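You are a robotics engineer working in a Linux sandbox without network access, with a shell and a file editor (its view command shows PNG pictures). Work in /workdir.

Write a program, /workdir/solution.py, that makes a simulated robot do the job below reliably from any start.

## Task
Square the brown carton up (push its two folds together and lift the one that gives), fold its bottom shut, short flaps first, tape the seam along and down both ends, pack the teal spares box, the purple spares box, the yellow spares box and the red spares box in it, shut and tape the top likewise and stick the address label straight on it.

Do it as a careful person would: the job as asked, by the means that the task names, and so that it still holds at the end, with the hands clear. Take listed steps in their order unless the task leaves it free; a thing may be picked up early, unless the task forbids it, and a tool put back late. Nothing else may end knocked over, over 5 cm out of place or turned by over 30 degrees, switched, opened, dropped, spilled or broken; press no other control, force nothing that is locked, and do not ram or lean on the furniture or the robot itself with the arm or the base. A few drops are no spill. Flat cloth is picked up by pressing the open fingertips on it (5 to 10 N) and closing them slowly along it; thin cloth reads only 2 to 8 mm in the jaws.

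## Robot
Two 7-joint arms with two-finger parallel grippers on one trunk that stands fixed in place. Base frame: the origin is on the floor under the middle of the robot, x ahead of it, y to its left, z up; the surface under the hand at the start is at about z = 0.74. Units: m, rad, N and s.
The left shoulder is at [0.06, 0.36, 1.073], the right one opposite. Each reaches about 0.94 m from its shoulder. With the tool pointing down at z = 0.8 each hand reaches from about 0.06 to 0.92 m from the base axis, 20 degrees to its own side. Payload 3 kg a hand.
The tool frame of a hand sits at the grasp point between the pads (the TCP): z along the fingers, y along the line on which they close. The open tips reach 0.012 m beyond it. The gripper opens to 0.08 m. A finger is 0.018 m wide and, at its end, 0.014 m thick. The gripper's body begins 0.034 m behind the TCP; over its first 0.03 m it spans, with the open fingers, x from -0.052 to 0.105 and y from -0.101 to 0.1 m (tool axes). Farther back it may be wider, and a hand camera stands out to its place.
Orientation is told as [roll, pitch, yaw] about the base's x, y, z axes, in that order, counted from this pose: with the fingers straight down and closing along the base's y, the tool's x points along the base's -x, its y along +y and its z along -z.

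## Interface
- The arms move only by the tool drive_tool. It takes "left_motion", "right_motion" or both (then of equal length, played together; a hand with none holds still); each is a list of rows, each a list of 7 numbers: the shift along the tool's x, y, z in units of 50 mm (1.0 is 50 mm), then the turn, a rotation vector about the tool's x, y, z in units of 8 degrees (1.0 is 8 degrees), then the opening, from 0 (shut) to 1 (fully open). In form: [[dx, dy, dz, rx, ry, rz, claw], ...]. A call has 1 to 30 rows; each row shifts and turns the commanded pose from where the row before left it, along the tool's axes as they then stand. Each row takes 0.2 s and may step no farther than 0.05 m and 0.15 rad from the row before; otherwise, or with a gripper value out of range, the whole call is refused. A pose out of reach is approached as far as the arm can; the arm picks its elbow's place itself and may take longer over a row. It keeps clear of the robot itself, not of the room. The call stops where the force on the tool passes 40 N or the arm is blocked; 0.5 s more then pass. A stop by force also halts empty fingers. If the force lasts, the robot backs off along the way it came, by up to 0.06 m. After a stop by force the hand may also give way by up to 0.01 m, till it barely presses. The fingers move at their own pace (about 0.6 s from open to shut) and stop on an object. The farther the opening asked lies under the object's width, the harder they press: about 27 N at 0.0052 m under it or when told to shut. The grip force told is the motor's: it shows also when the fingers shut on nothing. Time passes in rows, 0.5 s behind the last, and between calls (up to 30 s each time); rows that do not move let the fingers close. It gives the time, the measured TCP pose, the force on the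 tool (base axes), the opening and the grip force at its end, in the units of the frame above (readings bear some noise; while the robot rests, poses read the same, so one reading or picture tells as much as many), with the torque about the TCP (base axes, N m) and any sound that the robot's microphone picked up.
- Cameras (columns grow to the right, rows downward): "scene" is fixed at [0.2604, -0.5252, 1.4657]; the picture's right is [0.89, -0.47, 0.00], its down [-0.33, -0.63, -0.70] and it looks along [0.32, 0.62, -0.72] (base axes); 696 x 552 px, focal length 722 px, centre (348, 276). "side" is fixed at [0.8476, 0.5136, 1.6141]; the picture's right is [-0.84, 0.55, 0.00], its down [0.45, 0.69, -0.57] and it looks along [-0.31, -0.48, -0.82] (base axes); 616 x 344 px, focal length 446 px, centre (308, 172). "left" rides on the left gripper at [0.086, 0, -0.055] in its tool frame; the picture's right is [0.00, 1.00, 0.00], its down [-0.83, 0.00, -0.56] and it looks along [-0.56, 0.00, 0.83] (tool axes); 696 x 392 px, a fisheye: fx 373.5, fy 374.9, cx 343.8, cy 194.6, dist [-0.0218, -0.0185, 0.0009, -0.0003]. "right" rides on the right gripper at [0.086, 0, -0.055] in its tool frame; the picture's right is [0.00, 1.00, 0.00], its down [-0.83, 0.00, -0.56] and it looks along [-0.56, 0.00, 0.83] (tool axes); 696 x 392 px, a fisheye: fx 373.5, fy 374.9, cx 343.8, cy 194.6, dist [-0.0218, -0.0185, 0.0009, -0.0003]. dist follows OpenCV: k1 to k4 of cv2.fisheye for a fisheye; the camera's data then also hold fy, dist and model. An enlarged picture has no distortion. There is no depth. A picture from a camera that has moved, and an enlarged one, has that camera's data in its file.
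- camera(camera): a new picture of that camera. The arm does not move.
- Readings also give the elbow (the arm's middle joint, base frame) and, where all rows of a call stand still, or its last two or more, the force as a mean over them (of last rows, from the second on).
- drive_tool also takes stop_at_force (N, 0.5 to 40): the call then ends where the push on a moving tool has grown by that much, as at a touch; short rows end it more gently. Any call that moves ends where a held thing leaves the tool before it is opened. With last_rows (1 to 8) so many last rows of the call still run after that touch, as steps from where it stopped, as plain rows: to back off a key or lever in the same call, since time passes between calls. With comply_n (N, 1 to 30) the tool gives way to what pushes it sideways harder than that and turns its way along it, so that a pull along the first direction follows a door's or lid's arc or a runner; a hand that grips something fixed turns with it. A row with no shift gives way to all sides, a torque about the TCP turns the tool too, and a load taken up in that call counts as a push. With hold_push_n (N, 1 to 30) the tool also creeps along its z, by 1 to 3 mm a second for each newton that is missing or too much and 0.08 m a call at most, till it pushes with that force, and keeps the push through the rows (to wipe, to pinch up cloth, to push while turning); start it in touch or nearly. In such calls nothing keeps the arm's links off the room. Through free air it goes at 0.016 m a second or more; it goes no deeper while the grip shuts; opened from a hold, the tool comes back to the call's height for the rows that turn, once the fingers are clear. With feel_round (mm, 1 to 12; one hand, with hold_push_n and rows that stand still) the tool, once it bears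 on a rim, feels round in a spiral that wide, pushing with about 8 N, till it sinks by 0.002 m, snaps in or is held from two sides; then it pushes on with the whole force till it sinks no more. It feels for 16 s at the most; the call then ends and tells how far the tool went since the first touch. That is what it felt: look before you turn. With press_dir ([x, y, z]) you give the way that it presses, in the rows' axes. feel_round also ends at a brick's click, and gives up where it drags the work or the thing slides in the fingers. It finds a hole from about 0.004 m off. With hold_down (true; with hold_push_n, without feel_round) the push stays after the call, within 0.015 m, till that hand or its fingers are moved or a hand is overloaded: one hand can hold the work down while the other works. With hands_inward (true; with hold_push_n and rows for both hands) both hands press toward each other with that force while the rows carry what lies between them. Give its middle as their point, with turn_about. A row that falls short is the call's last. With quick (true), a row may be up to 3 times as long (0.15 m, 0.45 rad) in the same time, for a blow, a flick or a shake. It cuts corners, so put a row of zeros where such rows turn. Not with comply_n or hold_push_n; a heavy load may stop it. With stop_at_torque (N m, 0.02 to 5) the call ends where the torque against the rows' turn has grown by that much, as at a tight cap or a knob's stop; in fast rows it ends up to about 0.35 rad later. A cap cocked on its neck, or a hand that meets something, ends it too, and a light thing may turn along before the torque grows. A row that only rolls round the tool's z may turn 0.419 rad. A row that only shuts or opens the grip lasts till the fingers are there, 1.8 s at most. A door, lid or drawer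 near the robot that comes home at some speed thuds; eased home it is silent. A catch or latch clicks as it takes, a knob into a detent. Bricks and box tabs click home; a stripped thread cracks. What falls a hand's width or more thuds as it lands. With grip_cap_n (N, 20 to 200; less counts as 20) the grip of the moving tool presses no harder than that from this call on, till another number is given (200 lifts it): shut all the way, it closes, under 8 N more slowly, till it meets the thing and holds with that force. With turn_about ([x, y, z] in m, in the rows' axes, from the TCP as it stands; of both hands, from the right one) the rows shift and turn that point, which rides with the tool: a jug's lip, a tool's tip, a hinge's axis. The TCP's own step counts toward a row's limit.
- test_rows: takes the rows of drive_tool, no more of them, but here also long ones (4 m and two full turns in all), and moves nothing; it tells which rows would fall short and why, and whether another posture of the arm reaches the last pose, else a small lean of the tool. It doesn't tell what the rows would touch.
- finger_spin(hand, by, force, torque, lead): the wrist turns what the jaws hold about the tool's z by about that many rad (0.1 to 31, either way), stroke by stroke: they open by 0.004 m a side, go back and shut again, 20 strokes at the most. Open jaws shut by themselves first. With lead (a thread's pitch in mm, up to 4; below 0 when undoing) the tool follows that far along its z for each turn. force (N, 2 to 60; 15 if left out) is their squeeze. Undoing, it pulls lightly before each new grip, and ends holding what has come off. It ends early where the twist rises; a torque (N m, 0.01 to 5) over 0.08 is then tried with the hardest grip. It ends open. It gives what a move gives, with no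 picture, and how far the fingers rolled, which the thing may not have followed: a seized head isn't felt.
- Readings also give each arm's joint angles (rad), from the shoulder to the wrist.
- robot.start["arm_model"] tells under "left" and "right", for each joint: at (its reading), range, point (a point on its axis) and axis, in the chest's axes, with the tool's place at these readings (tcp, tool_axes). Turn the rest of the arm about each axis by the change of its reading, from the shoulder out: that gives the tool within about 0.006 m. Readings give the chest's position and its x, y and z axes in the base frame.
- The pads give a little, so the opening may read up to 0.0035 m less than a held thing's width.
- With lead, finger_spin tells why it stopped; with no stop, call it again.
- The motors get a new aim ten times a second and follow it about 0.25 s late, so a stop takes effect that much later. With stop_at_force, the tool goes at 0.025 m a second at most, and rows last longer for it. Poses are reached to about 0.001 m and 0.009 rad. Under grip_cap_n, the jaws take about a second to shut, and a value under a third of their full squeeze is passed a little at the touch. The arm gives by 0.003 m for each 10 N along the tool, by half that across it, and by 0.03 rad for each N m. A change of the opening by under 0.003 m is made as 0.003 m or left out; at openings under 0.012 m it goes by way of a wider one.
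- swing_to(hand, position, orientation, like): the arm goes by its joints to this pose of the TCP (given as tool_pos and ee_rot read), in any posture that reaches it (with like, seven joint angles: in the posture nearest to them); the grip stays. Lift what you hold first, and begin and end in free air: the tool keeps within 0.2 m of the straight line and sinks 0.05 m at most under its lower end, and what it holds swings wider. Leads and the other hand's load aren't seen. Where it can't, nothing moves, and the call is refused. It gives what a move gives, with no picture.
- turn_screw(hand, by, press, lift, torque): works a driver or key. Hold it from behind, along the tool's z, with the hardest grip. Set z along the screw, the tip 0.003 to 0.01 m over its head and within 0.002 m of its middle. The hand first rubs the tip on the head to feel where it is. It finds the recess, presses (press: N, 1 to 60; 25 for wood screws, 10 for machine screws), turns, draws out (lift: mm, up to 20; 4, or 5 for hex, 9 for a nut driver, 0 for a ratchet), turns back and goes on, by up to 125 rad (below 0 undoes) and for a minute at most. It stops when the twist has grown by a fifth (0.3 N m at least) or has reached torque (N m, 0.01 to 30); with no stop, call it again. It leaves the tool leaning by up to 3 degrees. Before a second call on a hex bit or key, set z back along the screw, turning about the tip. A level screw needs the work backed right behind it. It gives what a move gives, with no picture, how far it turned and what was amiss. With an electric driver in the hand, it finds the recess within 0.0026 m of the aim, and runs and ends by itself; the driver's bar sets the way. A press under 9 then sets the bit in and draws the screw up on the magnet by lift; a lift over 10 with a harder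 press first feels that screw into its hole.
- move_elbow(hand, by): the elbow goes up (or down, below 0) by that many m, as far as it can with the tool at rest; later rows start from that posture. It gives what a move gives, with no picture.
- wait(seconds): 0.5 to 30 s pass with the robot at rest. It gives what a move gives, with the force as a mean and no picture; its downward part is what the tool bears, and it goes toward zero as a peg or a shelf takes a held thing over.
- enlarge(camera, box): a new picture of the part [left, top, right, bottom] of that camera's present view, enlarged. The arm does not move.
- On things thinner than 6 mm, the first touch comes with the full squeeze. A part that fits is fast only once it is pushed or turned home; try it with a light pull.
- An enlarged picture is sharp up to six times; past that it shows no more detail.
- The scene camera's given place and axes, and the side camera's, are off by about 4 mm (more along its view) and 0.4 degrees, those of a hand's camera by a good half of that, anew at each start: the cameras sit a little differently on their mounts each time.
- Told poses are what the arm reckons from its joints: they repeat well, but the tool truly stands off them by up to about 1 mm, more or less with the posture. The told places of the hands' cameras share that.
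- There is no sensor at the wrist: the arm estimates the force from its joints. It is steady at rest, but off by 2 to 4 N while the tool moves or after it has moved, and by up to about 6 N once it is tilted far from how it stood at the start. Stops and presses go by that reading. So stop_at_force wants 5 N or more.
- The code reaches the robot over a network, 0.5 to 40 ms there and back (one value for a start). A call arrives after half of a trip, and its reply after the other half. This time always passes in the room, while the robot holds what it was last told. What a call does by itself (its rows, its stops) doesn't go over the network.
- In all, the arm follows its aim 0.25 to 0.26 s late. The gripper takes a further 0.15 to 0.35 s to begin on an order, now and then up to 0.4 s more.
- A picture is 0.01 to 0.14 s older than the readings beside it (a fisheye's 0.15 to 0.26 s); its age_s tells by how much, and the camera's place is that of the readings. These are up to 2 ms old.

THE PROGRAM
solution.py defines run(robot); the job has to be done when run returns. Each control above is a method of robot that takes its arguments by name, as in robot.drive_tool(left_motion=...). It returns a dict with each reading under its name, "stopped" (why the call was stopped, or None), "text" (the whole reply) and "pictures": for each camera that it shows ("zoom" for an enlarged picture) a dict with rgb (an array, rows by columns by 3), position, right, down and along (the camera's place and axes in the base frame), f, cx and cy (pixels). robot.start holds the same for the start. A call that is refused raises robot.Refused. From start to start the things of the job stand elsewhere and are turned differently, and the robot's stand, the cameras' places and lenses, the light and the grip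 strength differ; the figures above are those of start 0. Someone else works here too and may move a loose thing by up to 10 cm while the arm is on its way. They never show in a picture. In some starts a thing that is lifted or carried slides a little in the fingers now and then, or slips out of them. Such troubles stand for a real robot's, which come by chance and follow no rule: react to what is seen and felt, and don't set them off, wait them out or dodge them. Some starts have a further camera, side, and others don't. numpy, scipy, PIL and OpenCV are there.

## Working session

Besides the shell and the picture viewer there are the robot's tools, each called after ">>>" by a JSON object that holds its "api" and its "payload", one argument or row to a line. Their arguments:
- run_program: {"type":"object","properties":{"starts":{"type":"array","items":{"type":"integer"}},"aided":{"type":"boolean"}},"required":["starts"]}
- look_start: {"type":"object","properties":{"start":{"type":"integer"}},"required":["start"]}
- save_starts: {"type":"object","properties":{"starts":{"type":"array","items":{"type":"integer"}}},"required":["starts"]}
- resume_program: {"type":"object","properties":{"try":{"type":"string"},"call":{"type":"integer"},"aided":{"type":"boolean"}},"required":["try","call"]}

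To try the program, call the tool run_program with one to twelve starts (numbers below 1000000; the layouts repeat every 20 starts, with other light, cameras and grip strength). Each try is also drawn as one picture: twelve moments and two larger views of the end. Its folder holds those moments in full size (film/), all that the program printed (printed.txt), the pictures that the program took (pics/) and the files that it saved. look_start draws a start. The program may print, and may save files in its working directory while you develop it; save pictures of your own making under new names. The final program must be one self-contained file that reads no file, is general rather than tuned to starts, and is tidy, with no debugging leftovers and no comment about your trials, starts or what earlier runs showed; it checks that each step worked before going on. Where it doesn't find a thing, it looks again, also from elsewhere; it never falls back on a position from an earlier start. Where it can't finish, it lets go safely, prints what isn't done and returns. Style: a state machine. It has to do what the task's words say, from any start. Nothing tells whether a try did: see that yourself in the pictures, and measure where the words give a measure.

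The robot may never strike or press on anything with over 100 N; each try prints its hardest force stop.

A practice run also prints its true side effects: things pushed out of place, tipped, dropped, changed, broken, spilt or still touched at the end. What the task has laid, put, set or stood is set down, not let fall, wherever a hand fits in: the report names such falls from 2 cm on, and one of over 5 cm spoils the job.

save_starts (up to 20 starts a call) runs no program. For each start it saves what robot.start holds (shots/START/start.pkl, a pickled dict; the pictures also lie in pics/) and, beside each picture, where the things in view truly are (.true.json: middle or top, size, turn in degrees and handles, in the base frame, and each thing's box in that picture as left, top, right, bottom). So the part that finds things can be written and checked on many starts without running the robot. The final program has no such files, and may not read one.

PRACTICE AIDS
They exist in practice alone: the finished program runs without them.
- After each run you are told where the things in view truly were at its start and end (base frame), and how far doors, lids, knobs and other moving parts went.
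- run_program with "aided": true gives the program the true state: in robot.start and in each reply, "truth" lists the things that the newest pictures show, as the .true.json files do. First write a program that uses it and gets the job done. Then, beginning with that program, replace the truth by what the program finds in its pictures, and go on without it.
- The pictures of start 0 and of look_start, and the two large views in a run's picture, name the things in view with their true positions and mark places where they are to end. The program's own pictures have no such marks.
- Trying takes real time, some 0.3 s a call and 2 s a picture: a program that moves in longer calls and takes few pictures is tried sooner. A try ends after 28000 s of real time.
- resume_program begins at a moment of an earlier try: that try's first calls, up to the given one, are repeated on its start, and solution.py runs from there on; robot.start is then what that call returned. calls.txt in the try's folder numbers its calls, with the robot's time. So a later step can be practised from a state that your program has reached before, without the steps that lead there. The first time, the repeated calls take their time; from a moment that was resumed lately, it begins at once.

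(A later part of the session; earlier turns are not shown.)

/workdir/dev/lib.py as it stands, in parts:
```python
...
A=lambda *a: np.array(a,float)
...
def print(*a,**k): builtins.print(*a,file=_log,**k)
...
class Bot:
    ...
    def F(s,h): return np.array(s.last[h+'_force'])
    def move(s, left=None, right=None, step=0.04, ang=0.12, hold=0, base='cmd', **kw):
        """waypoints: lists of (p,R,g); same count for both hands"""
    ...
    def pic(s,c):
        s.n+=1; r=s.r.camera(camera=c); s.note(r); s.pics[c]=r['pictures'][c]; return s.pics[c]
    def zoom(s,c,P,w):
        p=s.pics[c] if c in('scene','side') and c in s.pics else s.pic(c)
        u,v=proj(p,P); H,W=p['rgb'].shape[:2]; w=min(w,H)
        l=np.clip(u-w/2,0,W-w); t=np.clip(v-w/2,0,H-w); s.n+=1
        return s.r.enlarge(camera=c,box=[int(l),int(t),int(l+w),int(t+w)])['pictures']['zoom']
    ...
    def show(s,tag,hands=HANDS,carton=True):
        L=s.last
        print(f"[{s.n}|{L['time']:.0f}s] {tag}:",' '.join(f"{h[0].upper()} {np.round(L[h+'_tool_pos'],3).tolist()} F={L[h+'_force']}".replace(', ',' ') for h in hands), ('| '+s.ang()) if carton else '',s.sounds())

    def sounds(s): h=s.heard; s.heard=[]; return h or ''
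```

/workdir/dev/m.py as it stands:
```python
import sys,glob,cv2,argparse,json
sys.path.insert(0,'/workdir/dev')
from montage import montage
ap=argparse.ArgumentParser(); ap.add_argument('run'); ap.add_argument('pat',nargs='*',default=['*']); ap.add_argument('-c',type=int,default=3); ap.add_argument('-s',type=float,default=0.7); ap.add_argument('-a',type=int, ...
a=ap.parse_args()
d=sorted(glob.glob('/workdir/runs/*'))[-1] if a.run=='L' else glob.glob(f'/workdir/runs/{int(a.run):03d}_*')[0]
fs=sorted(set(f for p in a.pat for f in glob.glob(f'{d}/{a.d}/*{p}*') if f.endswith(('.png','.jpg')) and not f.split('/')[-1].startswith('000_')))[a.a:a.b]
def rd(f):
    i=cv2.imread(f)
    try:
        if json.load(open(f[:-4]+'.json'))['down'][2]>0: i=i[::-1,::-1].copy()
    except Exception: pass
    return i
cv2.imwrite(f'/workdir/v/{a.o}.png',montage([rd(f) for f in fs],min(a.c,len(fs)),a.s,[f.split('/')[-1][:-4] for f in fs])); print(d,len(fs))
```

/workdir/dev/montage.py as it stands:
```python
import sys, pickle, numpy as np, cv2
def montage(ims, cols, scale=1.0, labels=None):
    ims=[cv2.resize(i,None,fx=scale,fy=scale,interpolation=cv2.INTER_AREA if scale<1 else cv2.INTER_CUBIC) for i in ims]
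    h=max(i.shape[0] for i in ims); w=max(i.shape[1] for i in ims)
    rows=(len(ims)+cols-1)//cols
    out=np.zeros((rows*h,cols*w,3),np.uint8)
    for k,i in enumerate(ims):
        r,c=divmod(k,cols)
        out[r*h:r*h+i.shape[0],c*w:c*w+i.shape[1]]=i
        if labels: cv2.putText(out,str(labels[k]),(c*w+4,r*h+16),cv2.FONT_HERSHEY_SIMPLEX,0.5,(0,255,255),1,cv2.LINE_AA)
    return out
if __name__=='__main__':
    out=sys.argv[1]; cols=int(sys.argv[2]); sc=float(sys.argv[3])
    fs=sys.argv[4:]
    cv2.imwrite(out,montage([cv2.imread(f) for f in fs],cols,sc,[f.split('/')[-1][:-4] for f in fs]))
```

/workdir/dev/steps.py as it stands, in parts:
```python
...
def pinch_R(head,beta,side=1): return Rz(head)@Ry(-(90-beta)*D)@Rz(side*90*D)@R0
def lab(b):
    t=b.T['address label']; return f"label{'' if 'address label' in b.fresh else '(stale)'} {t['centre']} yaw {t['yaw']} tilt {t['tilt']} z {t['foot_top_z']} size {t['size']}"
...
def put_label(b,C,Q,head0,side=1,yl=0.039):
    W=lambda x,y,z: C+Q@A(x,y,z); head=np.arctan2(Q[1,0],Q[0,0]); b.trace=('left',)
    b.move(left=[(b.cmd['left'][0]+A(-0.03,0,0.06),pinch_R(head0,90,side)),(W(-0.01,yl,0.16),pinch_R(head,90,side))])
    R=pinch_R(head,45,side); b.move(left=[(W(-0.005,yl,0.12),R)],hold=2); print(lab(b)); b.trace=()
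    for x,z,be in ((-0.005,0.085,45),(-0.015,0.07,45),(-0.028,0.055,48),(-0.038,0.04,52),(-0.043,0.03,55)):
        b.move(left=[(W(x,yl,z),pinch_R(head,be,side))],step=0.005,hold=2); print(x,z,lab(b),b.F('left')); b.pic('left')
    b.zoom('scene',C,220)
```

View /workdir/v/m.png

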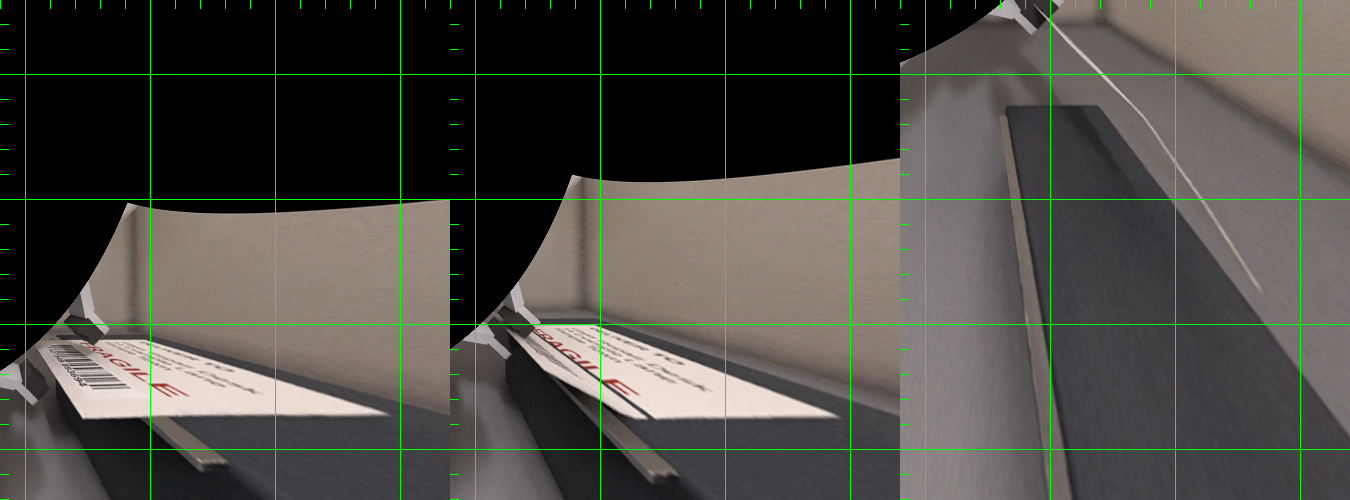

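```bash
cd /workdir; cat >> dev/steps.py <<'E'
def take_label2(b,L,head,beta=60,side=1):
    R=pinch_R(head,beta,side); f=Rz(head)@A(1,0,0); Z=A(0,0,1); z=R[:,2]; n=f*np.sin(beta*D)+Z*np.cos(beta*D)
    E=L-0.057*f; p0=E+0.004*f-0.011*Z+0.022*n-0.012*z; p=E+0.042*f-0.034*z
    b.move(left=[(p0-0.05*z+A(0,0,0.08),pinch_R(head,90,side),0.55),(p0-0.05*z-0.006*f,R)]); b.move(left=[(p0-0.006*f,),(p0,)],step=0.01,hold=2); b.pic('left')
    b.move(left=[(p,)],step=0.004,hold=2); b.pic('left'); print(lab(b))
    b.move(left=[(p,R,0)],hold=4); print(b.last['left_grip_width'],lab(b),b.F('left'),b.last['left_joint angles']); b.pic('left')
    b.move(left=[(p+f*dx+A(0,0,dz),) for dz,dx in ((0.02,0.005),(0.05,0.022),(0.08,0.04),(0.13,0.04))],step=0.008,hold=2); b.show('lift',('left',),False); print(lab(b),b.last['left_grip_width'])
    b.pic('left')
E
```

```text
(no output)
```

>>> {"api": "resume_program", "payload": {
  "try": "064_start19",
  "call": 234,
  "aided": true
}}

```text
start 19: the program ran to its end; ended at 649 s after 12 calls; force stops 0; side effects: sc label is still touched; picture: runs/067_start19/film.png
truly, at the start (base frame, m): brown carton middle [0.573, -0.035, 0.742], turned -90.0 degrees; teal spares box middle [0.604, 0.352, 0.76], turned 169.0 degrees; brown carton inside top [0.528, -0.035, 0.823], turned -90.0 degrees; purple spares box middle [0.569, 0.201, 0.761], turned 141.0 degrees; yellow spares box middle [0.436, 0.169, 0.756], turned 78.0 degrees; red spares box middle [0.763, 0.076, 0.752], turned 166.0 degrees; address label middle [0.73, 0.215, 0.815], turned -90.0 degrees; brown carton back wall middle [0.573, -0.195, 0.751], turned to 178.0 degrees (shut 90.0, open 0.0); brown carton back top flap middle [0.664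, -0.195, 0.751], turned to 0.0 degrees (shut 90.0, open 0.0); brown carton back bottom flap middle [0.482, -0.195, 0.751], turned to 0.0 degrees (shut 90.0, open 0.0); brown carton front top flap middle [0.664, -0.035, 0.742], turned to 0.0 degrees (shut 90.0, open 0.0); brown carton left wall middle [0.573, -0.005, 0.748], turned to 2.0 degrees (shut 90.0, open 0.0); brown carton left top flap middle [0.66, -0.005, 0.748], turned to 0.0 degrees (shut 90.0, open 0.0); red tape gun middle [0.604, -0.441, 0.769], turned 10.0 degrees; brown carton front bottom flap middle [0.482, -0.035, 0.742], turned to 0.0 degrees (shut 90.0, open 0.0); brown carton left bottom flap middle [0.486, -0.005, 0.748], turned to 0.0 degrees (shut 90.0, open 0.0)
truly, at the end (base frame, m): brown carton middle [0.495, -0.021, 0.792], turned 29.0 degrees; address label middle [0.513, -0.056, 0.946], turned -62.0 degrees; brown carton front top flap middle [0.515, -0.057, 0.843], turned to 90.3 degrees (shut 90.0, open 0.0); brown carton back top flap middle [0.557, -0.127, 0.843], turned to 90.1 degrees (shut 90.0, open 0.0); brown carton left top flap middle [0.474, -0.126, 0.839], turned to 90.0 degrees (shut 90.0, open 0.0); brown carton right top flap middle [0.598, -0.058, 0.839], turned to 90.0 degrees (shut 90.0, open 0.0); brown carton left wall middle [0.438, -0.147, 0.792], turned to 89.0 degrees (shut 90.0, open 0.0); brown carton right wall middle [0.634, -0.037, 0.792], turned to 89.0 degrees (shut 90.0, open 0.0); brown carton back wall middle [0.577, -0.163, 0.792], turned to 91.0 degrees (shut 90.0, open 0.0); red tape gun middle [0.604, -0.44, 0.769], turned 10.0 degrees; label feeder middle [0.756, 0.215, 0.777], turned -90.0 degrees
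truly, parts that move: brown carton back wall turns from 90 (shut) to 0 (open) degrees: 178 at the start, 91 to 178 on the way, 91 at the end; brown carton back top flap turns from 90 (shut) to 0 (open) degrees: 0 at the start, 0 to 90.1 on the way, 90.1 at the end; brown carton back bottom flap turns from 90 (shut) to 0 (open) degrees: 0 at the start, 0 to 0 on the way, 0 at the end; brown carton front top flap turns from 90 (shut) to 0 (open) degrees: 0 at the start, 0 to 90.3 on the way, 90.3 at the end; brown carton left wall turns from 90 (shut) to 0 (open) degrees: 2 at the start, 2 to 89 on the way, 89 at the end; brown carton left top flap turns from 90 (shut) to 0 (open) degrees: 0 at the start, 0 to 90 on the way, 90 at the end; brown carton front bottom flap turns from 90 (shut) to 0 (open) degrees: 0 at the start, 0 to 0 on the way, 0 at the end; brown carton left bottom flap turns from 90 (shut) to 0 (open) degrees: 0 at the start, 0 to 0 on the way, 0 at the end
```

```bash
cd /workdir; dev/L | cut -c1-200; rm v/m.png; python3 dev/m.py L zoom left -c 4 -s 0.55
```

```text
== /workdir/runs/067_start19
label [0.732, 0.215, 0.824] yaw -90.0 tilt 0 z [0.815, 0.834] size [0.076, 0.114, 0.0]
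0.0003 label [0.727, 0.215, 0.847] yaw -90.0 tilt 59 z [0.815, 0.879] size [0.076, 0.114, 0.0] [3.  0.1 4.3] [0.569, 0.597, -0.302, 2.135, 0.22, -0.072, 1.705]
[9|644s] lift: L [0.737 0.214 0.974] F=[1.2 -1.1 -1.5]  
label [0.76, 0.214, 0.923] yaw -90.0 tilt 67 z [0.871, 0.974] size [0.076, 0.114, 0.0] 0.0003
   call 11 l p=[0.51 -0.06 1.0] el=[0.06 0.03 1.08] q=[1.8 1.6 -1.9 1.8 1.5 1.9 2.1]
REACH ['left hand out of reach, approached as far as the arm can: row 14 (row 14: joint 7 at its end (1 is at the shoulder); short by 0.009 m and 0.017 rad)']
HALT
/workdir/runs/067_start19 4
```

View /workdir/v/m.png

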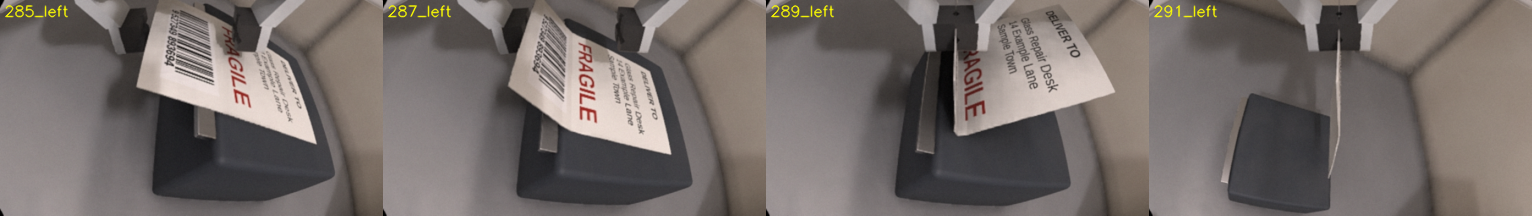

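```bash
cd /workdir; sed -i 's/p=E+0.042\*f-0.034\*z$/p=E+0.042*f-0.034*z+0.003*Z/' dev/steps.py; cat > dev/exp.py <<'E'
from steps import *
def main(b):
    L=A(0.73,0.215,0.815); b.pic('scene')
    take_label2(b,L,0,side=-1)
    C,Q=A(0.536,-0.092,0.845),Rz(29*D)
    put_label(b,C,Q,0,side=-1)
E
```

```text
(no output)
```

>>> {"api": "resume_program", "payload": {
  "try": "064_start19",
  "call": 234,
  "aided": true
}}

```text
start 19: the program ran to its end; ended at 659 s after 23 calls; force stops 0; side effects: sc label is still touched; picture: runs/068_start19/film.png
truly, at the start (base frame, m): brown carton middle [0.573, -0.035, 0.742], turned -90.0 degrees; teal spares box middle [0.604, 0.352, 0.76], turned 169.0 degrees; brown carton inside top [0.528, -0.035, 0.823], turned -90.0 degrees; purple spares box middle [0.569, 0.201, 0.761], turned 141.0 degrees; yellow spares box middle [0.436, 0.169, 0.756], turned 78.0 degrees; red spares box middle [0.763, 0.076, 0.752], turned 166.0 degrees; address label middle [0.73, 0.215, 0.815], turned -90.0 degrees; brown carton back wall middle [0.573, -0.195, 0.751], turned to 178.0 degrees (shut 90.0, open 0.0); brown carton back top flap middle [0.664, -0.195, 0.751], turned to 0.0 degrees (shut 90.0, open 0.0); brown carton back bottom flap middle [0.482, -0.195, 0.751], turned to 0.0 degrees (shut 90.0, open 0.0); brown carton front top flap middle [0.664, -0.035, 0.742], turned to 0.0 degrees (shut 90.0, open 0.0); brown carton left wall middle [0.573, -0.005, 0.748], turned to 2.0 degrees (shut 90.0, open 0.0); brown carton left top flap middle [0.66, -0.005, 0.748], turned to 0.0 degrees (shut 90.0, open 0.0); red tape gun middle [0.604, -0.441, 0.769], turned 10.0 degrees; brown carton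 front bottom flap middle [0.482, -0.035, 0.742], turned to 0.0 degrees (shut 90.0, open 0.0); brown carton left bottom flap middle [0.486, -0.005, 0.748], turned to 0.0 degrees (shut 90.0, open 0.0)
truly, at the end (base frame, m): brown carton middle [0.493, -0.021, 0.792], turned 29.0 degrees; address label middle [0.514, -0.058, 0.865], turned -61.0 degrees; brown carton front top flap middle [0.513, -0.057, 0.843], turned to 90.3 degrees (shut 90.0, open 0.0); brown carton left top flap middle [0.472, -0.126, 0.839], turned to 90.0 degrees (shut 90.0, open 0.0); brown carton back top flap middle [0.556, -0.127, 0.843], turned to 90.0 degrees (shut 90.0, open 0.0); brown carton left wall middle [0.437, -0.147, 0.792], turned to 89.0 degrees (shut 90.0, open 0.0); brown carton right top flap middle [0.597, -0.057, 0.839], turned to 90.0 degrees (shut 90.0, open 0.0); brown carton back wall middle [0.576, -0.162, 0.792], turned to 91.0 degrees (shut 90.0, open 0.0); brown carton right wall middle [0.632, -0.037, 0.792], turned to 89.0 degrees (shut 90.0, open 0.0); red tape gun middle [0.604, -0.44, 0.769], turned 10.0 degrees; label feeder middle [0.756, 0.215, 0.777], turned -90.0 degrees
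truly, parts that move: brown carton back wall turns from 90 (shut) to 0 (open) degrees: 178 at the start, 91 to 178 on the way, 91 at the end; brown carton back top flap turns from 90 (shut) to 0 (open) degrees: 0 at the start, 0 to 90.1 on the way, 90 at the end; brown carton back bottom flap turns from 90 (shut) to 0 (open) degrees: 0 at the start, 0 to 0 on the way, 0 at the end; brown carton front top flap turns from 90 (shut) to 0 (open) degrees: 0 at the start, 0 to 90.3 on the way, 90.3 at the end; brown carton left wall turns from 90 (shut) to 0 (open) degrees: 2 at the start, 2 to 89 on the way, 89 at the end; brown carton left top flap turns from 90 (shut) to 0 (open) degrees: 0 at the start, 0 to 90 on the way, 90 at the end; brown carton front bottom flap turns from 90 (shut) to 0 (open) degrees: 0 at the start, 0 to 0 on the way, 0 at the end; brown carton left bottom flap turns from 90 (shut) to 0 (open) degrees: 0 at the start, 0 to 0 on the way, 0 at the end
```

```bash
cd /workdir; dev/L | cut -c1-200; rm v/m.png; python3 dev/m.py L zoom left -c 4 -s 0.55
```

```text
== /workdir/runs/068_start19
label [0.732, 0.215, 0.825] yaw -90.0 tilt 0 z [0.815, 0.835] size [0.076, 0.114, 0.0]
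0.0004 label [0.737, 0.214, 0.837] yaw -90.0 tilt 15 z [0.815, 0.858] size [0.076, 0.114, 0.0] [ 0.9 -0.2  0.9] [0.469, 0.578, -0.29, 2.128, -0.367, -0.059, -0.937]
[9|644s] lift: L [0.737 0.214 0.976] F=[0.9 -1.0 -1.4]  
label [0.755, 0.214, 0.936] yaw -90.0 tilt 66 z [0.884, 0.988] size [0.076, 0.114, 0.0] 0.0004
   call 11 l p=[0.51 -0.06 1.0] el=[0.19 0.26 1.36] q=[0.6 0.3 0.2 1.9 -0.1 1.0 -0.3]
   call 12 l p=[0.51 -0.06 0.96] el=[0.17 0.22 1.34] q=[0.9 0.3 0.1 2.0 -1.0 1.0 0.5]
label [0.533, -0.048, 0.927] yaw -61.0 tilt 55 z [0.882, 0.973] size [0.076, 0.114, 0.0]
-0.005 0.085 label [0.533, -0.048, 0.893] yaw -61.0 tilt 55 z [0.848, 0.938] size [0.076, 0.114, 0.0] [0.3 0.3 1.9]
-0.015 0.07 label [0.531, -0.049, 0.884] yaw -61.0 tilt 44 z [0.845, 0.923] size [0.076, 0.114, 0.0] [1.3 0.6 2.1]
-0.028 0.055 label [0.524, -0.053, 0.876] yaw -61.0 tilt 34 z [0.844, 0.909] size [0.076, 0.114, 0.0] [2.  0.4 2. ]
-0.038 0.04 label [0.517, -0.057, 0.869] yaw -61.0 tilt 24 z [0.844, 0.894] size [0.076, 0.114, 0.0] [1.7 1.  0.9]
-0.043 0.03 label [0.514, -0.058, 0.865] yaw -61.0 tilt 11 z [0.845, 0.885] size [0.076, 0.114, 0.0] [2.8 0.2 2.4]
/workdir/runs/068_start19 10
```

View /workdir/v/m.png

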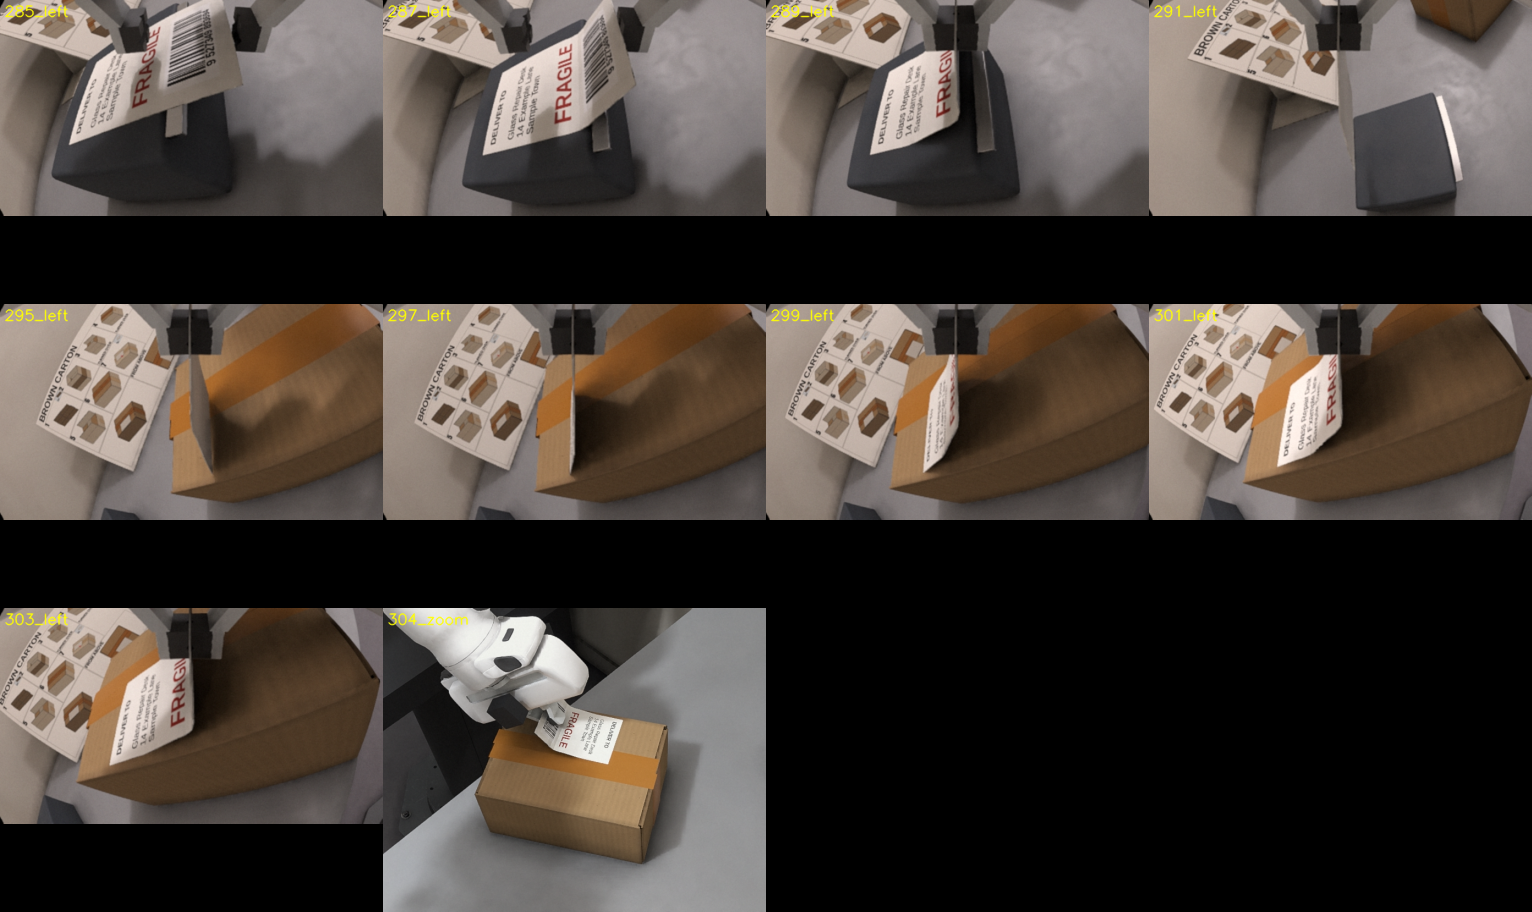

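```bash
cd /workdir; cat > dev/exp.py <<'E'
from steps import *
def main(b):
    C,Q=A(0.5345,-0.092,0.845),Rz(29*D); W=lambda x,y,z: C+Q@A(x,y,z); b.pic('scene')
    def st(t): print(t,lab(b),b.F('left'),b.T['brown carton']['centre'],b.sounds()); b.pic('left')
    p,R=b.cmd['left']
    b.move(left=[(p+A(0,0,0.003)+Q@A(0.004,0,0),R,0.15)],hold=3); st('open')
    for d in (0.01,0.02,0.035): b.move(left=[(p+A(0,0,0.003+d*0.3)+Q@A(0.004-d,0,0),R,0.15)],step=0.003,hold=2); st(d)
    b.move(left=[(p+A(0,0,0.1)+Q@A(-0.06,0,0),)],hold=2); st('up'); b.zoom('scene',C,220)
    R=Q@R0
    b.move(left=[(W(0.04,0.039,0.1),R,0.4)])
    for x in (0.04,0.015,-0.01,-0.03,-0.048):
        b.move(left=[(W(x,0.039,0.035),),(W(x,0.039,0.02),)],step=0.015); b.move(left=[(W(x,0.039,0.008),)],step=0.004,hold=2); f=b.F('left'); b.move(left=[(W(x,0.039,0.035),)],step=0.01); print(x,f,lab(b),b.sounds())
    b.move(left=[(W(0.0,0.039,0.15),R,1)],hold=2); st('done'); b.zoom('scene',C,220)
E
```

```text
(no output)
```

>>> {"api": "resume_program", "payload": {
  "try": "068_start19",
  "call": 257,
  "aided": true
}}

```text
start 19: the program ran to its end; ended at 693 s after 31 calls; force stops 0; side effects: sc label is still touched; picture: runs/069_start19/film.png
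truly, at the start (base frame, m): brown carton middle [0.573, -0.035, 0.742], turned -90.0 degrees; teal spares box middle [0.604, 0.352, 0.76], turned 169.0 degrees; brown carton inside top [0.528, -0.035, 0.823], turned -90.0 degrees; purple spares box middle [0.569, 0.201, 0.761], turned 141.0 degrees; yellow spares box middle [0.436, 0.169, 0.756], turned 78.0 degrees; red spares box middle [0.763, 0.076, 0.752], turned 166.0 degrees; address label middle [0.73, 0.215, 0.815], turned -90.0 degrees; brown carton back wall middle [0.573, -0.195, 0.751], turned to 178.0 degrees (shut 90.0, open 0.0); brown carton back top flap middle [0.664, -0.195, 0.751], turned to 0.0 degrees (shut 90.0, open 0.0); brown carton back bottom flap middle [0.482, -0.195, 0.751], turned to 0.0 degrees (shut 90.0, open 0.0); brown carton front top flap middle [0.664, -0.035, 0.742], turned to 0.0 degrees (shut 90.0, open 0.0); brown carton left wall middle [0.573, -0.005, 0.748], turned to 2.0 degrees (shut 90.0, open 0.0); brown carton left top flap middle [0.66, -0.005, 0.748], turned to 0.0 degrees (shut 90.0, open 0.0); red tape gun middle [0.604, -0.441, 0.769], turned 10.0 degrees; brown carton front bottom flap middle [0.482, -0.035, 0.742], turned to 0.0 degrees (shut 90.0, open 0.0); brown carton left bottom flap middle [0.486, -0.005, 0.748], turned to 0.0 degrees (shut 90.0, open 0.0)
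truly, at the end (base frame, m): brown carton middle [0.505, -0.042, 0.792], turned 28.0 degrees; address label middle [0.544, -0.093, 0.957], turned 113.0 degrees; brown carton front top flap middle [0.524, -0.078, 0.843], turned to 90.2 degrees (shut 90.0, open 0.0); brown carton right top flap middle [0.607, -0.081, 0.839], turned to 89.9 degrees (shut 90.0, open 0.0); brown carton left top flap middle [0.48, -0.146, 0.839], turned to 89.9 degrees (shut 90.0, open 0.0); brown carton back top flap middle [0.564, -0.149, 0.843], turned to 89.9 degrees (shut 90.0, open 0.0); brown carton right wall middle [0.643, -0.062, 0.792], turned to 89.0 degrees (shut 90.0, open 0.0); brown carton left wall middle [0.445, -0.165, 0.792], turned to 89.0 degrees (shut 90.0, open 0.0); brown carton back wall middle [0.583, -0.186, 0.792], turned to 91.0 degrees (shut 90.0, open 0.0); red tape gun middle [0.604, -0.44, 0.769], turned 10.0 degrees; label feeder middle [0.756, 0.215, 0.777], turned -90.0 degrees
truly, parts that move: brown carton back wall turns from 90 (shut) to 0 (open) degrees: 178 at the start, 91 to 178 on the way, 91 at the end; brown carton back top flap turns from 90 (shut) to 0 (open) degrees: 0 at the start, 0 to 90.1 on the way, 89.9 at the end; brown carton back bottom flap turns from 90 (shut) to 0 (open) degrees: 0 at the start, 0 to 0 on the way, 0 at the end; brown carton front top flap turns from 90 (shut) to 0 (open) degrees: 0 at the start, 0 to 90.3 on the way, 90.2 at the end; brown carton left wall turns from 90 (shut) to 0 (open) degrees: 2 at the start, 2 to 89 on the way, 89 at the end; brown carton left top flap turns from 90 (shut) to 0 (open) degrees: 0 at the start, 0 to 90 on the way, 89.9 at the end; brown carton front bottom flap turns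 from 90 (shut) to 0 (open) degrees: 0 at the start, 0 to 0 on the way, 0 at the end; brown carton left bottom flap turns from 90 (shut) to 0 (open) degrees: 0 at the start, 0 to 0 on the way, 0 at the end
```

```bash
cd /workdir; dev/L | cut -c1-200; rm v/m.png; python3 dev/m.py L zoom left -c 4 -s 0.55
```

```text
== /workdir/runs/069_start19
open label [0.515, -0.057, 0.863] yaw -61.0 tilt 19 z [0.844, 0.881] size [0.076, 0.114, 0.0] [ 0.2 -0.4  0.7] [0.494, -0.021, 0.792] 
0.01 label [0.506, -0.062, 0.865] yaw -61.0 tilt 21 z [0.844, 0.885] size [0.076, 0.114, 0.0] [ 0.8 -0.9  0.4] [0.494, -0.021, 0.792] 
0.02 label [0.496, -0.068, 0.866] yaw -61.0 tilt 23 z [0.844, 0.888] size [0.076, 0.114, 0.0] [ 0.1 -0.5 -0.3] [0.494, -0.021, 0.792] 
0.035 label [0.483, -0.075, 0.869] yaw -61.0 tilt 25 z [0.844, 0.893] size [0.076, 0.114, 0.0] [ 0.7  0.3 -0.5] [0.494, -0.021, 0.792] 
up label [0.438, -0.099, 0.932] yaw -61.0 tilt 62 z [0.882, 0.981] size [0.076, 0.114, 0.0] [ 1.3 -0.8  0.8] [0.494, -0.021, 0.792] 
0.04 [-3.7  4.6 15.7] label [0.548, -0.056, 0.879] yaw 28.0 tilt 154 z [0.844, 0.914] size [0.076, 0.114, 0.0] 
0.015 [-4.2  4.4 15.4] label [0.526, -0.068, 0.88] yaw 28.0 tilt 154 z [0.844, 0.915] size [0.076, 0.114, 0.0] 
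-0.01 [-5.   4.1 15.3] label [0.504, -0.081, 0.879] yaw 29.0 tilt 155 z [0.845, 0.914] size [0.076, 0.114, 0.0] 
-0.03 [-4.2  4.1 16.1] label [0.488, -0.092, 0.879] yaw 31.0 tilt 157 z [0.844, 0.915] size [0.076, 0.114, 0.0] 
-0.048 [-3.1  1.7 10.9] label [0.471, -0.105, 0.877] yaw 29.0 tilt 157 z [0.844, 0.909] size [0.076, 0.114, 0.0] 
done label [0.543, -0.092, 0.957] yaw 113.0 tilt 94 z [0.892, 1.022] size [0.076, 0.114, 0.0] [-1.   0.1  0.8] [0.505, -0.042, 0.792] 
/workdir/runs/069_start19 9
```

View /workdir/v/m.png

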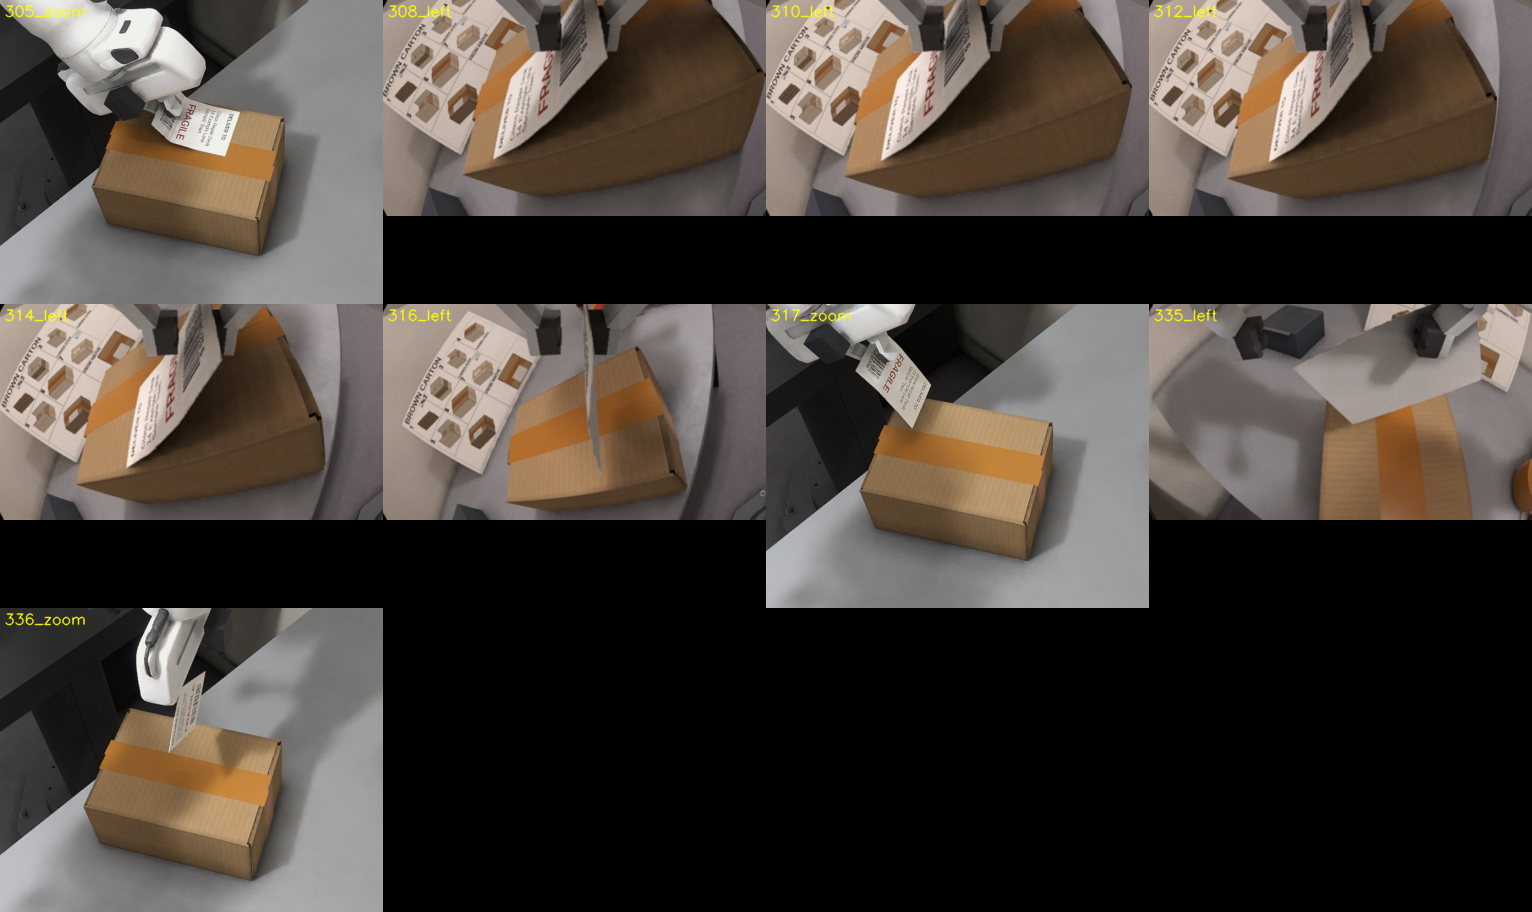

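```bash
cd /workdir; cat >> dev/steps.py <<'E'
def put_label2(b,C,Q,yl=0.039):
    W=lambda x,y,z: C+Q@A(x,y,z); head=np.arctan2(Q[1,0],Q[0,0]); side=-1
    def st(t): print(t,lab(b),b.F('left'),b.F('right'),b.T['brown carton']['centre'],b.sounds(),b.last['right_elbow'],np.round(b.last['right_joint angles'],1)); b.pic('left')
    b.move(left=[(W(x,yl,z),pinch_R(head,be,side)) for x,z,be in ((-0.005,0.085,45),(-0.015,0.07,45),(-0.026,0.052,46),(-0.034,0.038,48))],step=0.005,hold=2); st('laid')
    Rr=Q@Rx(10*D)@Ry(22*D)@Rz(170*D)@R0; tipz=0.012*Rr[:,2]; low=0.009*np.sin(22*D)+0.014*np.sin(10*D)
    b.move(right=[(A(0.62,-0.3,1.05),Rz(90*D)@R0,0),(W(0.13,-0.08,0.13),Rz(160*D)@R0),(W(0.1,yl,0.06),Rr),(W(0.046,yl,0.02+low)-tipz,)],hold=1); st('right near'); b.pic('scene')
    b.move(right=[(W(0.046,yl,low-0.004)-tipz,)],step=0.004,hold=2); st('pressed')
    p,R=b.cmd['left']
    b.move(left=[(p+Q@A(0.004,0,0.002),R,0.15)],hold=3); st('open')
    for d in (0.01,0.02,0.035): b.move(left=[(p+Q@A(0.004-d,0,0.002+d*0.15),R,0.15)],step=0.003,hold=2); st(d)
    b.move(left=[(p+Q@A(-0.07,0.02,0.06),)],hold=2); st('up')
    b.move(right=[(W(0.06,yl,0.05),),(W(0.1,-0.15,0.15),Rz(160*D)@R0),(A(0.6,-0.3,1.05),Rz(90*D)@R0)],left=[(W(-0.06,0.08,0.13),)]); st('right off'); b.zoom('scene',C,220)
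E
cat > dev/exp.py <<'E'
from steps import *
def main(b):
    C,Q=A(0.536,-0.092,0.845),Rz(29*D); W=lambda x,y,z: C+Q@A(x,y,z); b.pic('scene')
    b.grip['left']=0
    put_label2(b,C,Q)
    R=Q@R0
    b.move(left=[(W(0.04,0.039,0.1),R,0.4)])
    for x in (0.04,0.0,-0.04):
        b.move(left=[(W(x,0.039,0.035),),(W(x,0.039,0.02),)],step=0.015); b.move(left=[(W(x,0.039,0.008),)],step=0.004,hold=2); f=b.F('left'); b.move(left=[(W(x,0.039,0.035),)],step=0.01); print(x,f,lab(b),b.sounds())
    b.move(left=[(W(0.0,0.039,0.15),R,1)],hold=2); b.pic('left'); b.zoom('scene',C,220)
E
```

```text
(no output)
```

>>> {"api": "resume_program", "payload": {
  "try": "068_start19",
  "call": 246,
  "aided": true
}}

```text
start 19: the program ran to its end; ended at 696 s after 35 calls; force stops 0; side effects: none; picture: runs/070_start19/film.png
truly, at the start (base frame, m): brown carton middle [0.573, -0.035, 0.742], turned -90.0 degrees; teal spares box middle [0.604, 0.352, 0.76], turned 169.0 degrees; brown carton inside top [0.528, -0.035, 0.823], turned -90.0 degrees; purple spares box middle [0.569, 0.201, 0.761], turned 141.0 degrees; yellow spares box middle [0.436, 0.169, 0.756], turned 78.0 degrees; red spares box middle [0.763, 0.076, 0.752], turned 166.0 degrees; address label middle [0.73, 0.215, 0.815], turned -90.0 degrees; brown carton back wall middle [0.573, -0.195, 0.751], turned to 178.0 degrees (shut 90.0, open 0.0); brown carton back top flap middle [0.664, -0.195, 0.751], turned to 0.0 degrees (shut 90.0, open 0.0); brown carton back bottom flap middle [0.482, -0.195, 0.751], turned to 0.0 degrees (shut 90.0, open 0.0); brown carton front top flap middle [0.664, -0.035, 0.742], turned to 0.0 degrees (shut 90.0, open 0.0); brown carton left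 wall middle [0.573, -0.005, 0.748], turned to 2.0 degrees (shut 90.0, open 0.0); brown carton left top flap middle [0.66, -0.005, 0.748], turned to 0.0 degrees (shut 90.0, open 0.0); red tape gun middle [0.604, -0.441, 0.769], turned 10.0 degrees; brown carton front bottom flap middle [0.482, -0.035, 0.742], turned to 0.0 degrees (shut 90.0, open 0.0); brown carton left bottom flap middle [0.486, -0.005, 0.748], turned to 0.0 degrees (shut 90.0, open 0.0)
truly, at the end (base frame, m): brown carton middle [0.495, -0.021, 0.792], turned 29.0 degrees; address label middle [0.515, -0.059, 0.845], turned -61.0 degrees; brown carton front top flap middle [0.515, -0.057, 0.843], turned to 90.3 degrees (shut 90.0, open 0.0); brown carton back top flap middle [0.557, -0.127, 0.843], turned to 89.9 degrees (shut 90.0, open 0.0); brown carton left top flap middle [0.474, -0.126, 0.839], turned to 90.0 degrees (shut 90.0, open 0.0); brown carton right top flap middle [0.599, -0.058, 0.839], turned to 90.0 degrees (shut 90.0, open 0.0); brown carton left wall middle [0.439, -0.146, 0.792], turned to 89.0 degrees (shut 90.0, open 0.0); brown carton right wall middle [0.634, -0.037, 0.792], turned to 89.0 degrees (shut 90.0, open 0.0); brown carton back wall middle [0.577, -0.163, 0.792], turned to 91.0 degrees (shut 90.0, open 0.0); red tape gun middle [0.604, -0.44, 0.769], turned 10.0 degrees; label feeder middle [0.756, 0.215, 0.777], turned -90.0 degrees
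truly, parts that move: brown carton back wall turns from 90 (shut) to 0 (open) degrees: 178 at the start, 91 to 178 on the way, 91 at the end; brown carton back top flap turns from 90 (shut) to 0 (open) degrees: 0 at the start, 0 to 90.1 on the way, 89.9 at the end; brown carton back bottom flap turns from 90 (shut) to 0 (open) degrees: 0 at the start, 0 to 0 on the way, 0 at the end; brown carton front top flap turns from 90 (shut) to 0 (open) degrees: 0 at the start, 0 to 90.3 on the way, 90.3 at the end; brown carton left wall turns from 90 (shut) to 0 (open) degrees: 2 at the start, 2 to 89 on the way, 89 at the end; brown carton left top flap turns from 90 (shut) to 0 (open) degrees: 0 at the start, 0 to 90 on the way, 90 at the end; brown carton front bottom flap turns from 90 (shut) to 0 (open) degrees: 0 at the start, 0 to 0 on the way, 0 at the end; brown carton left bottom flap turns from 90 (shut) to 0 (open) degrees: 0 at the start, 0 to 0 on the way, 0 at the end
```

```bash
cd /workdir; dev/L | cut -c1-240; rm v/m.png; python3 dev/m.py L -c 5 -s 0.44 -a 1
```

```text
== /workdir/runs/070_start19
laid label [0.522, -0.055, 0.869] yaw -61.0 tilt 25 z [0.844, 0.893] size [0.076, 0.114, 0.0] [1.9 0.4 2.2] [1.6 0.  0.3] [0.495, -0.021, 0.792]  [0.129, -0.373, 1.3923] [-0.3 -0.   0.1  2.3  0.   0.9 -0.4]
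right near label [0.522, -0.055, 0.869] yaw -61.0 tilt 24 z [0.844, 0.893] size [0.076, 0.114, 0.0] [ 1.6 -0.6  0.4] [0.3 1.4 0.7] [0.495, -0.021, 0.792]  [0.3139, -0.3102, 1.272] [ 0.   0.7  0.6  1.7 -0.2  1.3 -2.8]
pressed label [0.522, -0.055, 0.869] yaw -61.0 tilt 25 z [0.844, 0.893] size [0.076, 0.114, 0.0] [ 2.3 -0.3  0. ] [-1.6 -2.3  8. ] [0.495, -0.021, 0.792]  [0.3209, -0.3081, 1.2631] [ 0.   0.7  0.6  1.7 -0.2  1.2 -2.8]
open label [0.522, -0.055, 0.867] yaw -61.0 tilt 31 z [0.844, 0.89] size [0.076, 0.114, 0.0] [ 0.6 -1.2  0.2] [-0.9 -1.6  7.3] [0.495, -0.021, 0.792]  [0.3209, -0.3081, 1.2631] [ 0.   0.7  0.6  1.7 -0.2  1.2 -2.8]
0.01 label [0.521, -0.056, 0.865] yaw -61.0 tilt 23 z [0.844, 0.885] size [0.076, 0.114, 0.0] [2.3 0.5 0.2] [-0.9 -1.5  7.3] [0.495, -0.021, 0.792]  [0.3209, -0.3081, 1.2631] [ 0.   0.7  0.6  1.7 -0.2  1.2 -2.8]
0.02 label [0.519, -0.057, 0.862] yaw -61.0 tilt 20 z [0.844, 0.88] size [0.076, 0.114, 0.0] [ 1.2 -0.4  0. ] [-0.8 -1.6  7.3] [0.495, -0.021, 0.792]  [0.3209, -0.3081, 1.2631] [ 0.   0.7  0.6  1.7 -0.2  1.2 -2.8]
0.035 label [0.515, -0.059, 0.845] yaw -61.0 tilt 0 z [0.844, 0.845] size [0.076, 0.114, 0.0] [ 0.9 -0.3  0.2] [-0.8 -1.5  7.3] [0.495, -0.021, 0.792]  [0.3209, -0.3081, 1.2631] [ 0.   0.7  0.6  1.7 -0.2  1.2 -2.8]
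up label [0.515, -0.059, 0.845] yaw -61.0 tilt 0 z [0.844, 0.845] size [0.076, 0.114, 0.0] [ 0.6 -0.3  0.5] [-2.2 -1.4  7.7] [0.495, -0.021, 0.792]  [0.321, -0.3078, 1.262] [ 0.   0.7  0.6  1.7 -0.2  1.2 -2.8]
right off label [0.515, -0.059, 0.845] yaw -61.0 tilt 0 z [0.844, 0.845] size [0.076, 0.114, 0.0] [1.2 0.  0.5] [-0.4 -0.3 -0.8] [0.495, -0.021, 0.792]  [0.1451, -0.352, 1.3882] [-0.2  0.   0.3  2.1 -0.   1.  -1.5]
0.04 [-2.6  1.5 10.6] label [0.515, -0.059, 0.845] yaw -61.0 tilt 0 z [0.844, 0.845] size [0.076, 0.114, 0.0] 
0.0 [-2.3  0.5  8.7] label [0.515, -0.059, 0.845] yaw -61.0 tilt 0 z [0.844, 0.845] size [0.076, 0.114, 0.0] 
-0.04 [-2.   1.1  7.7] label [0.515, -0.059, 0.845] yaw -61.0 tilt 0 z [0.844, 0.845] size [0.076, 0.114, 0.0] 
/workdir/runs/070_start19 13
```

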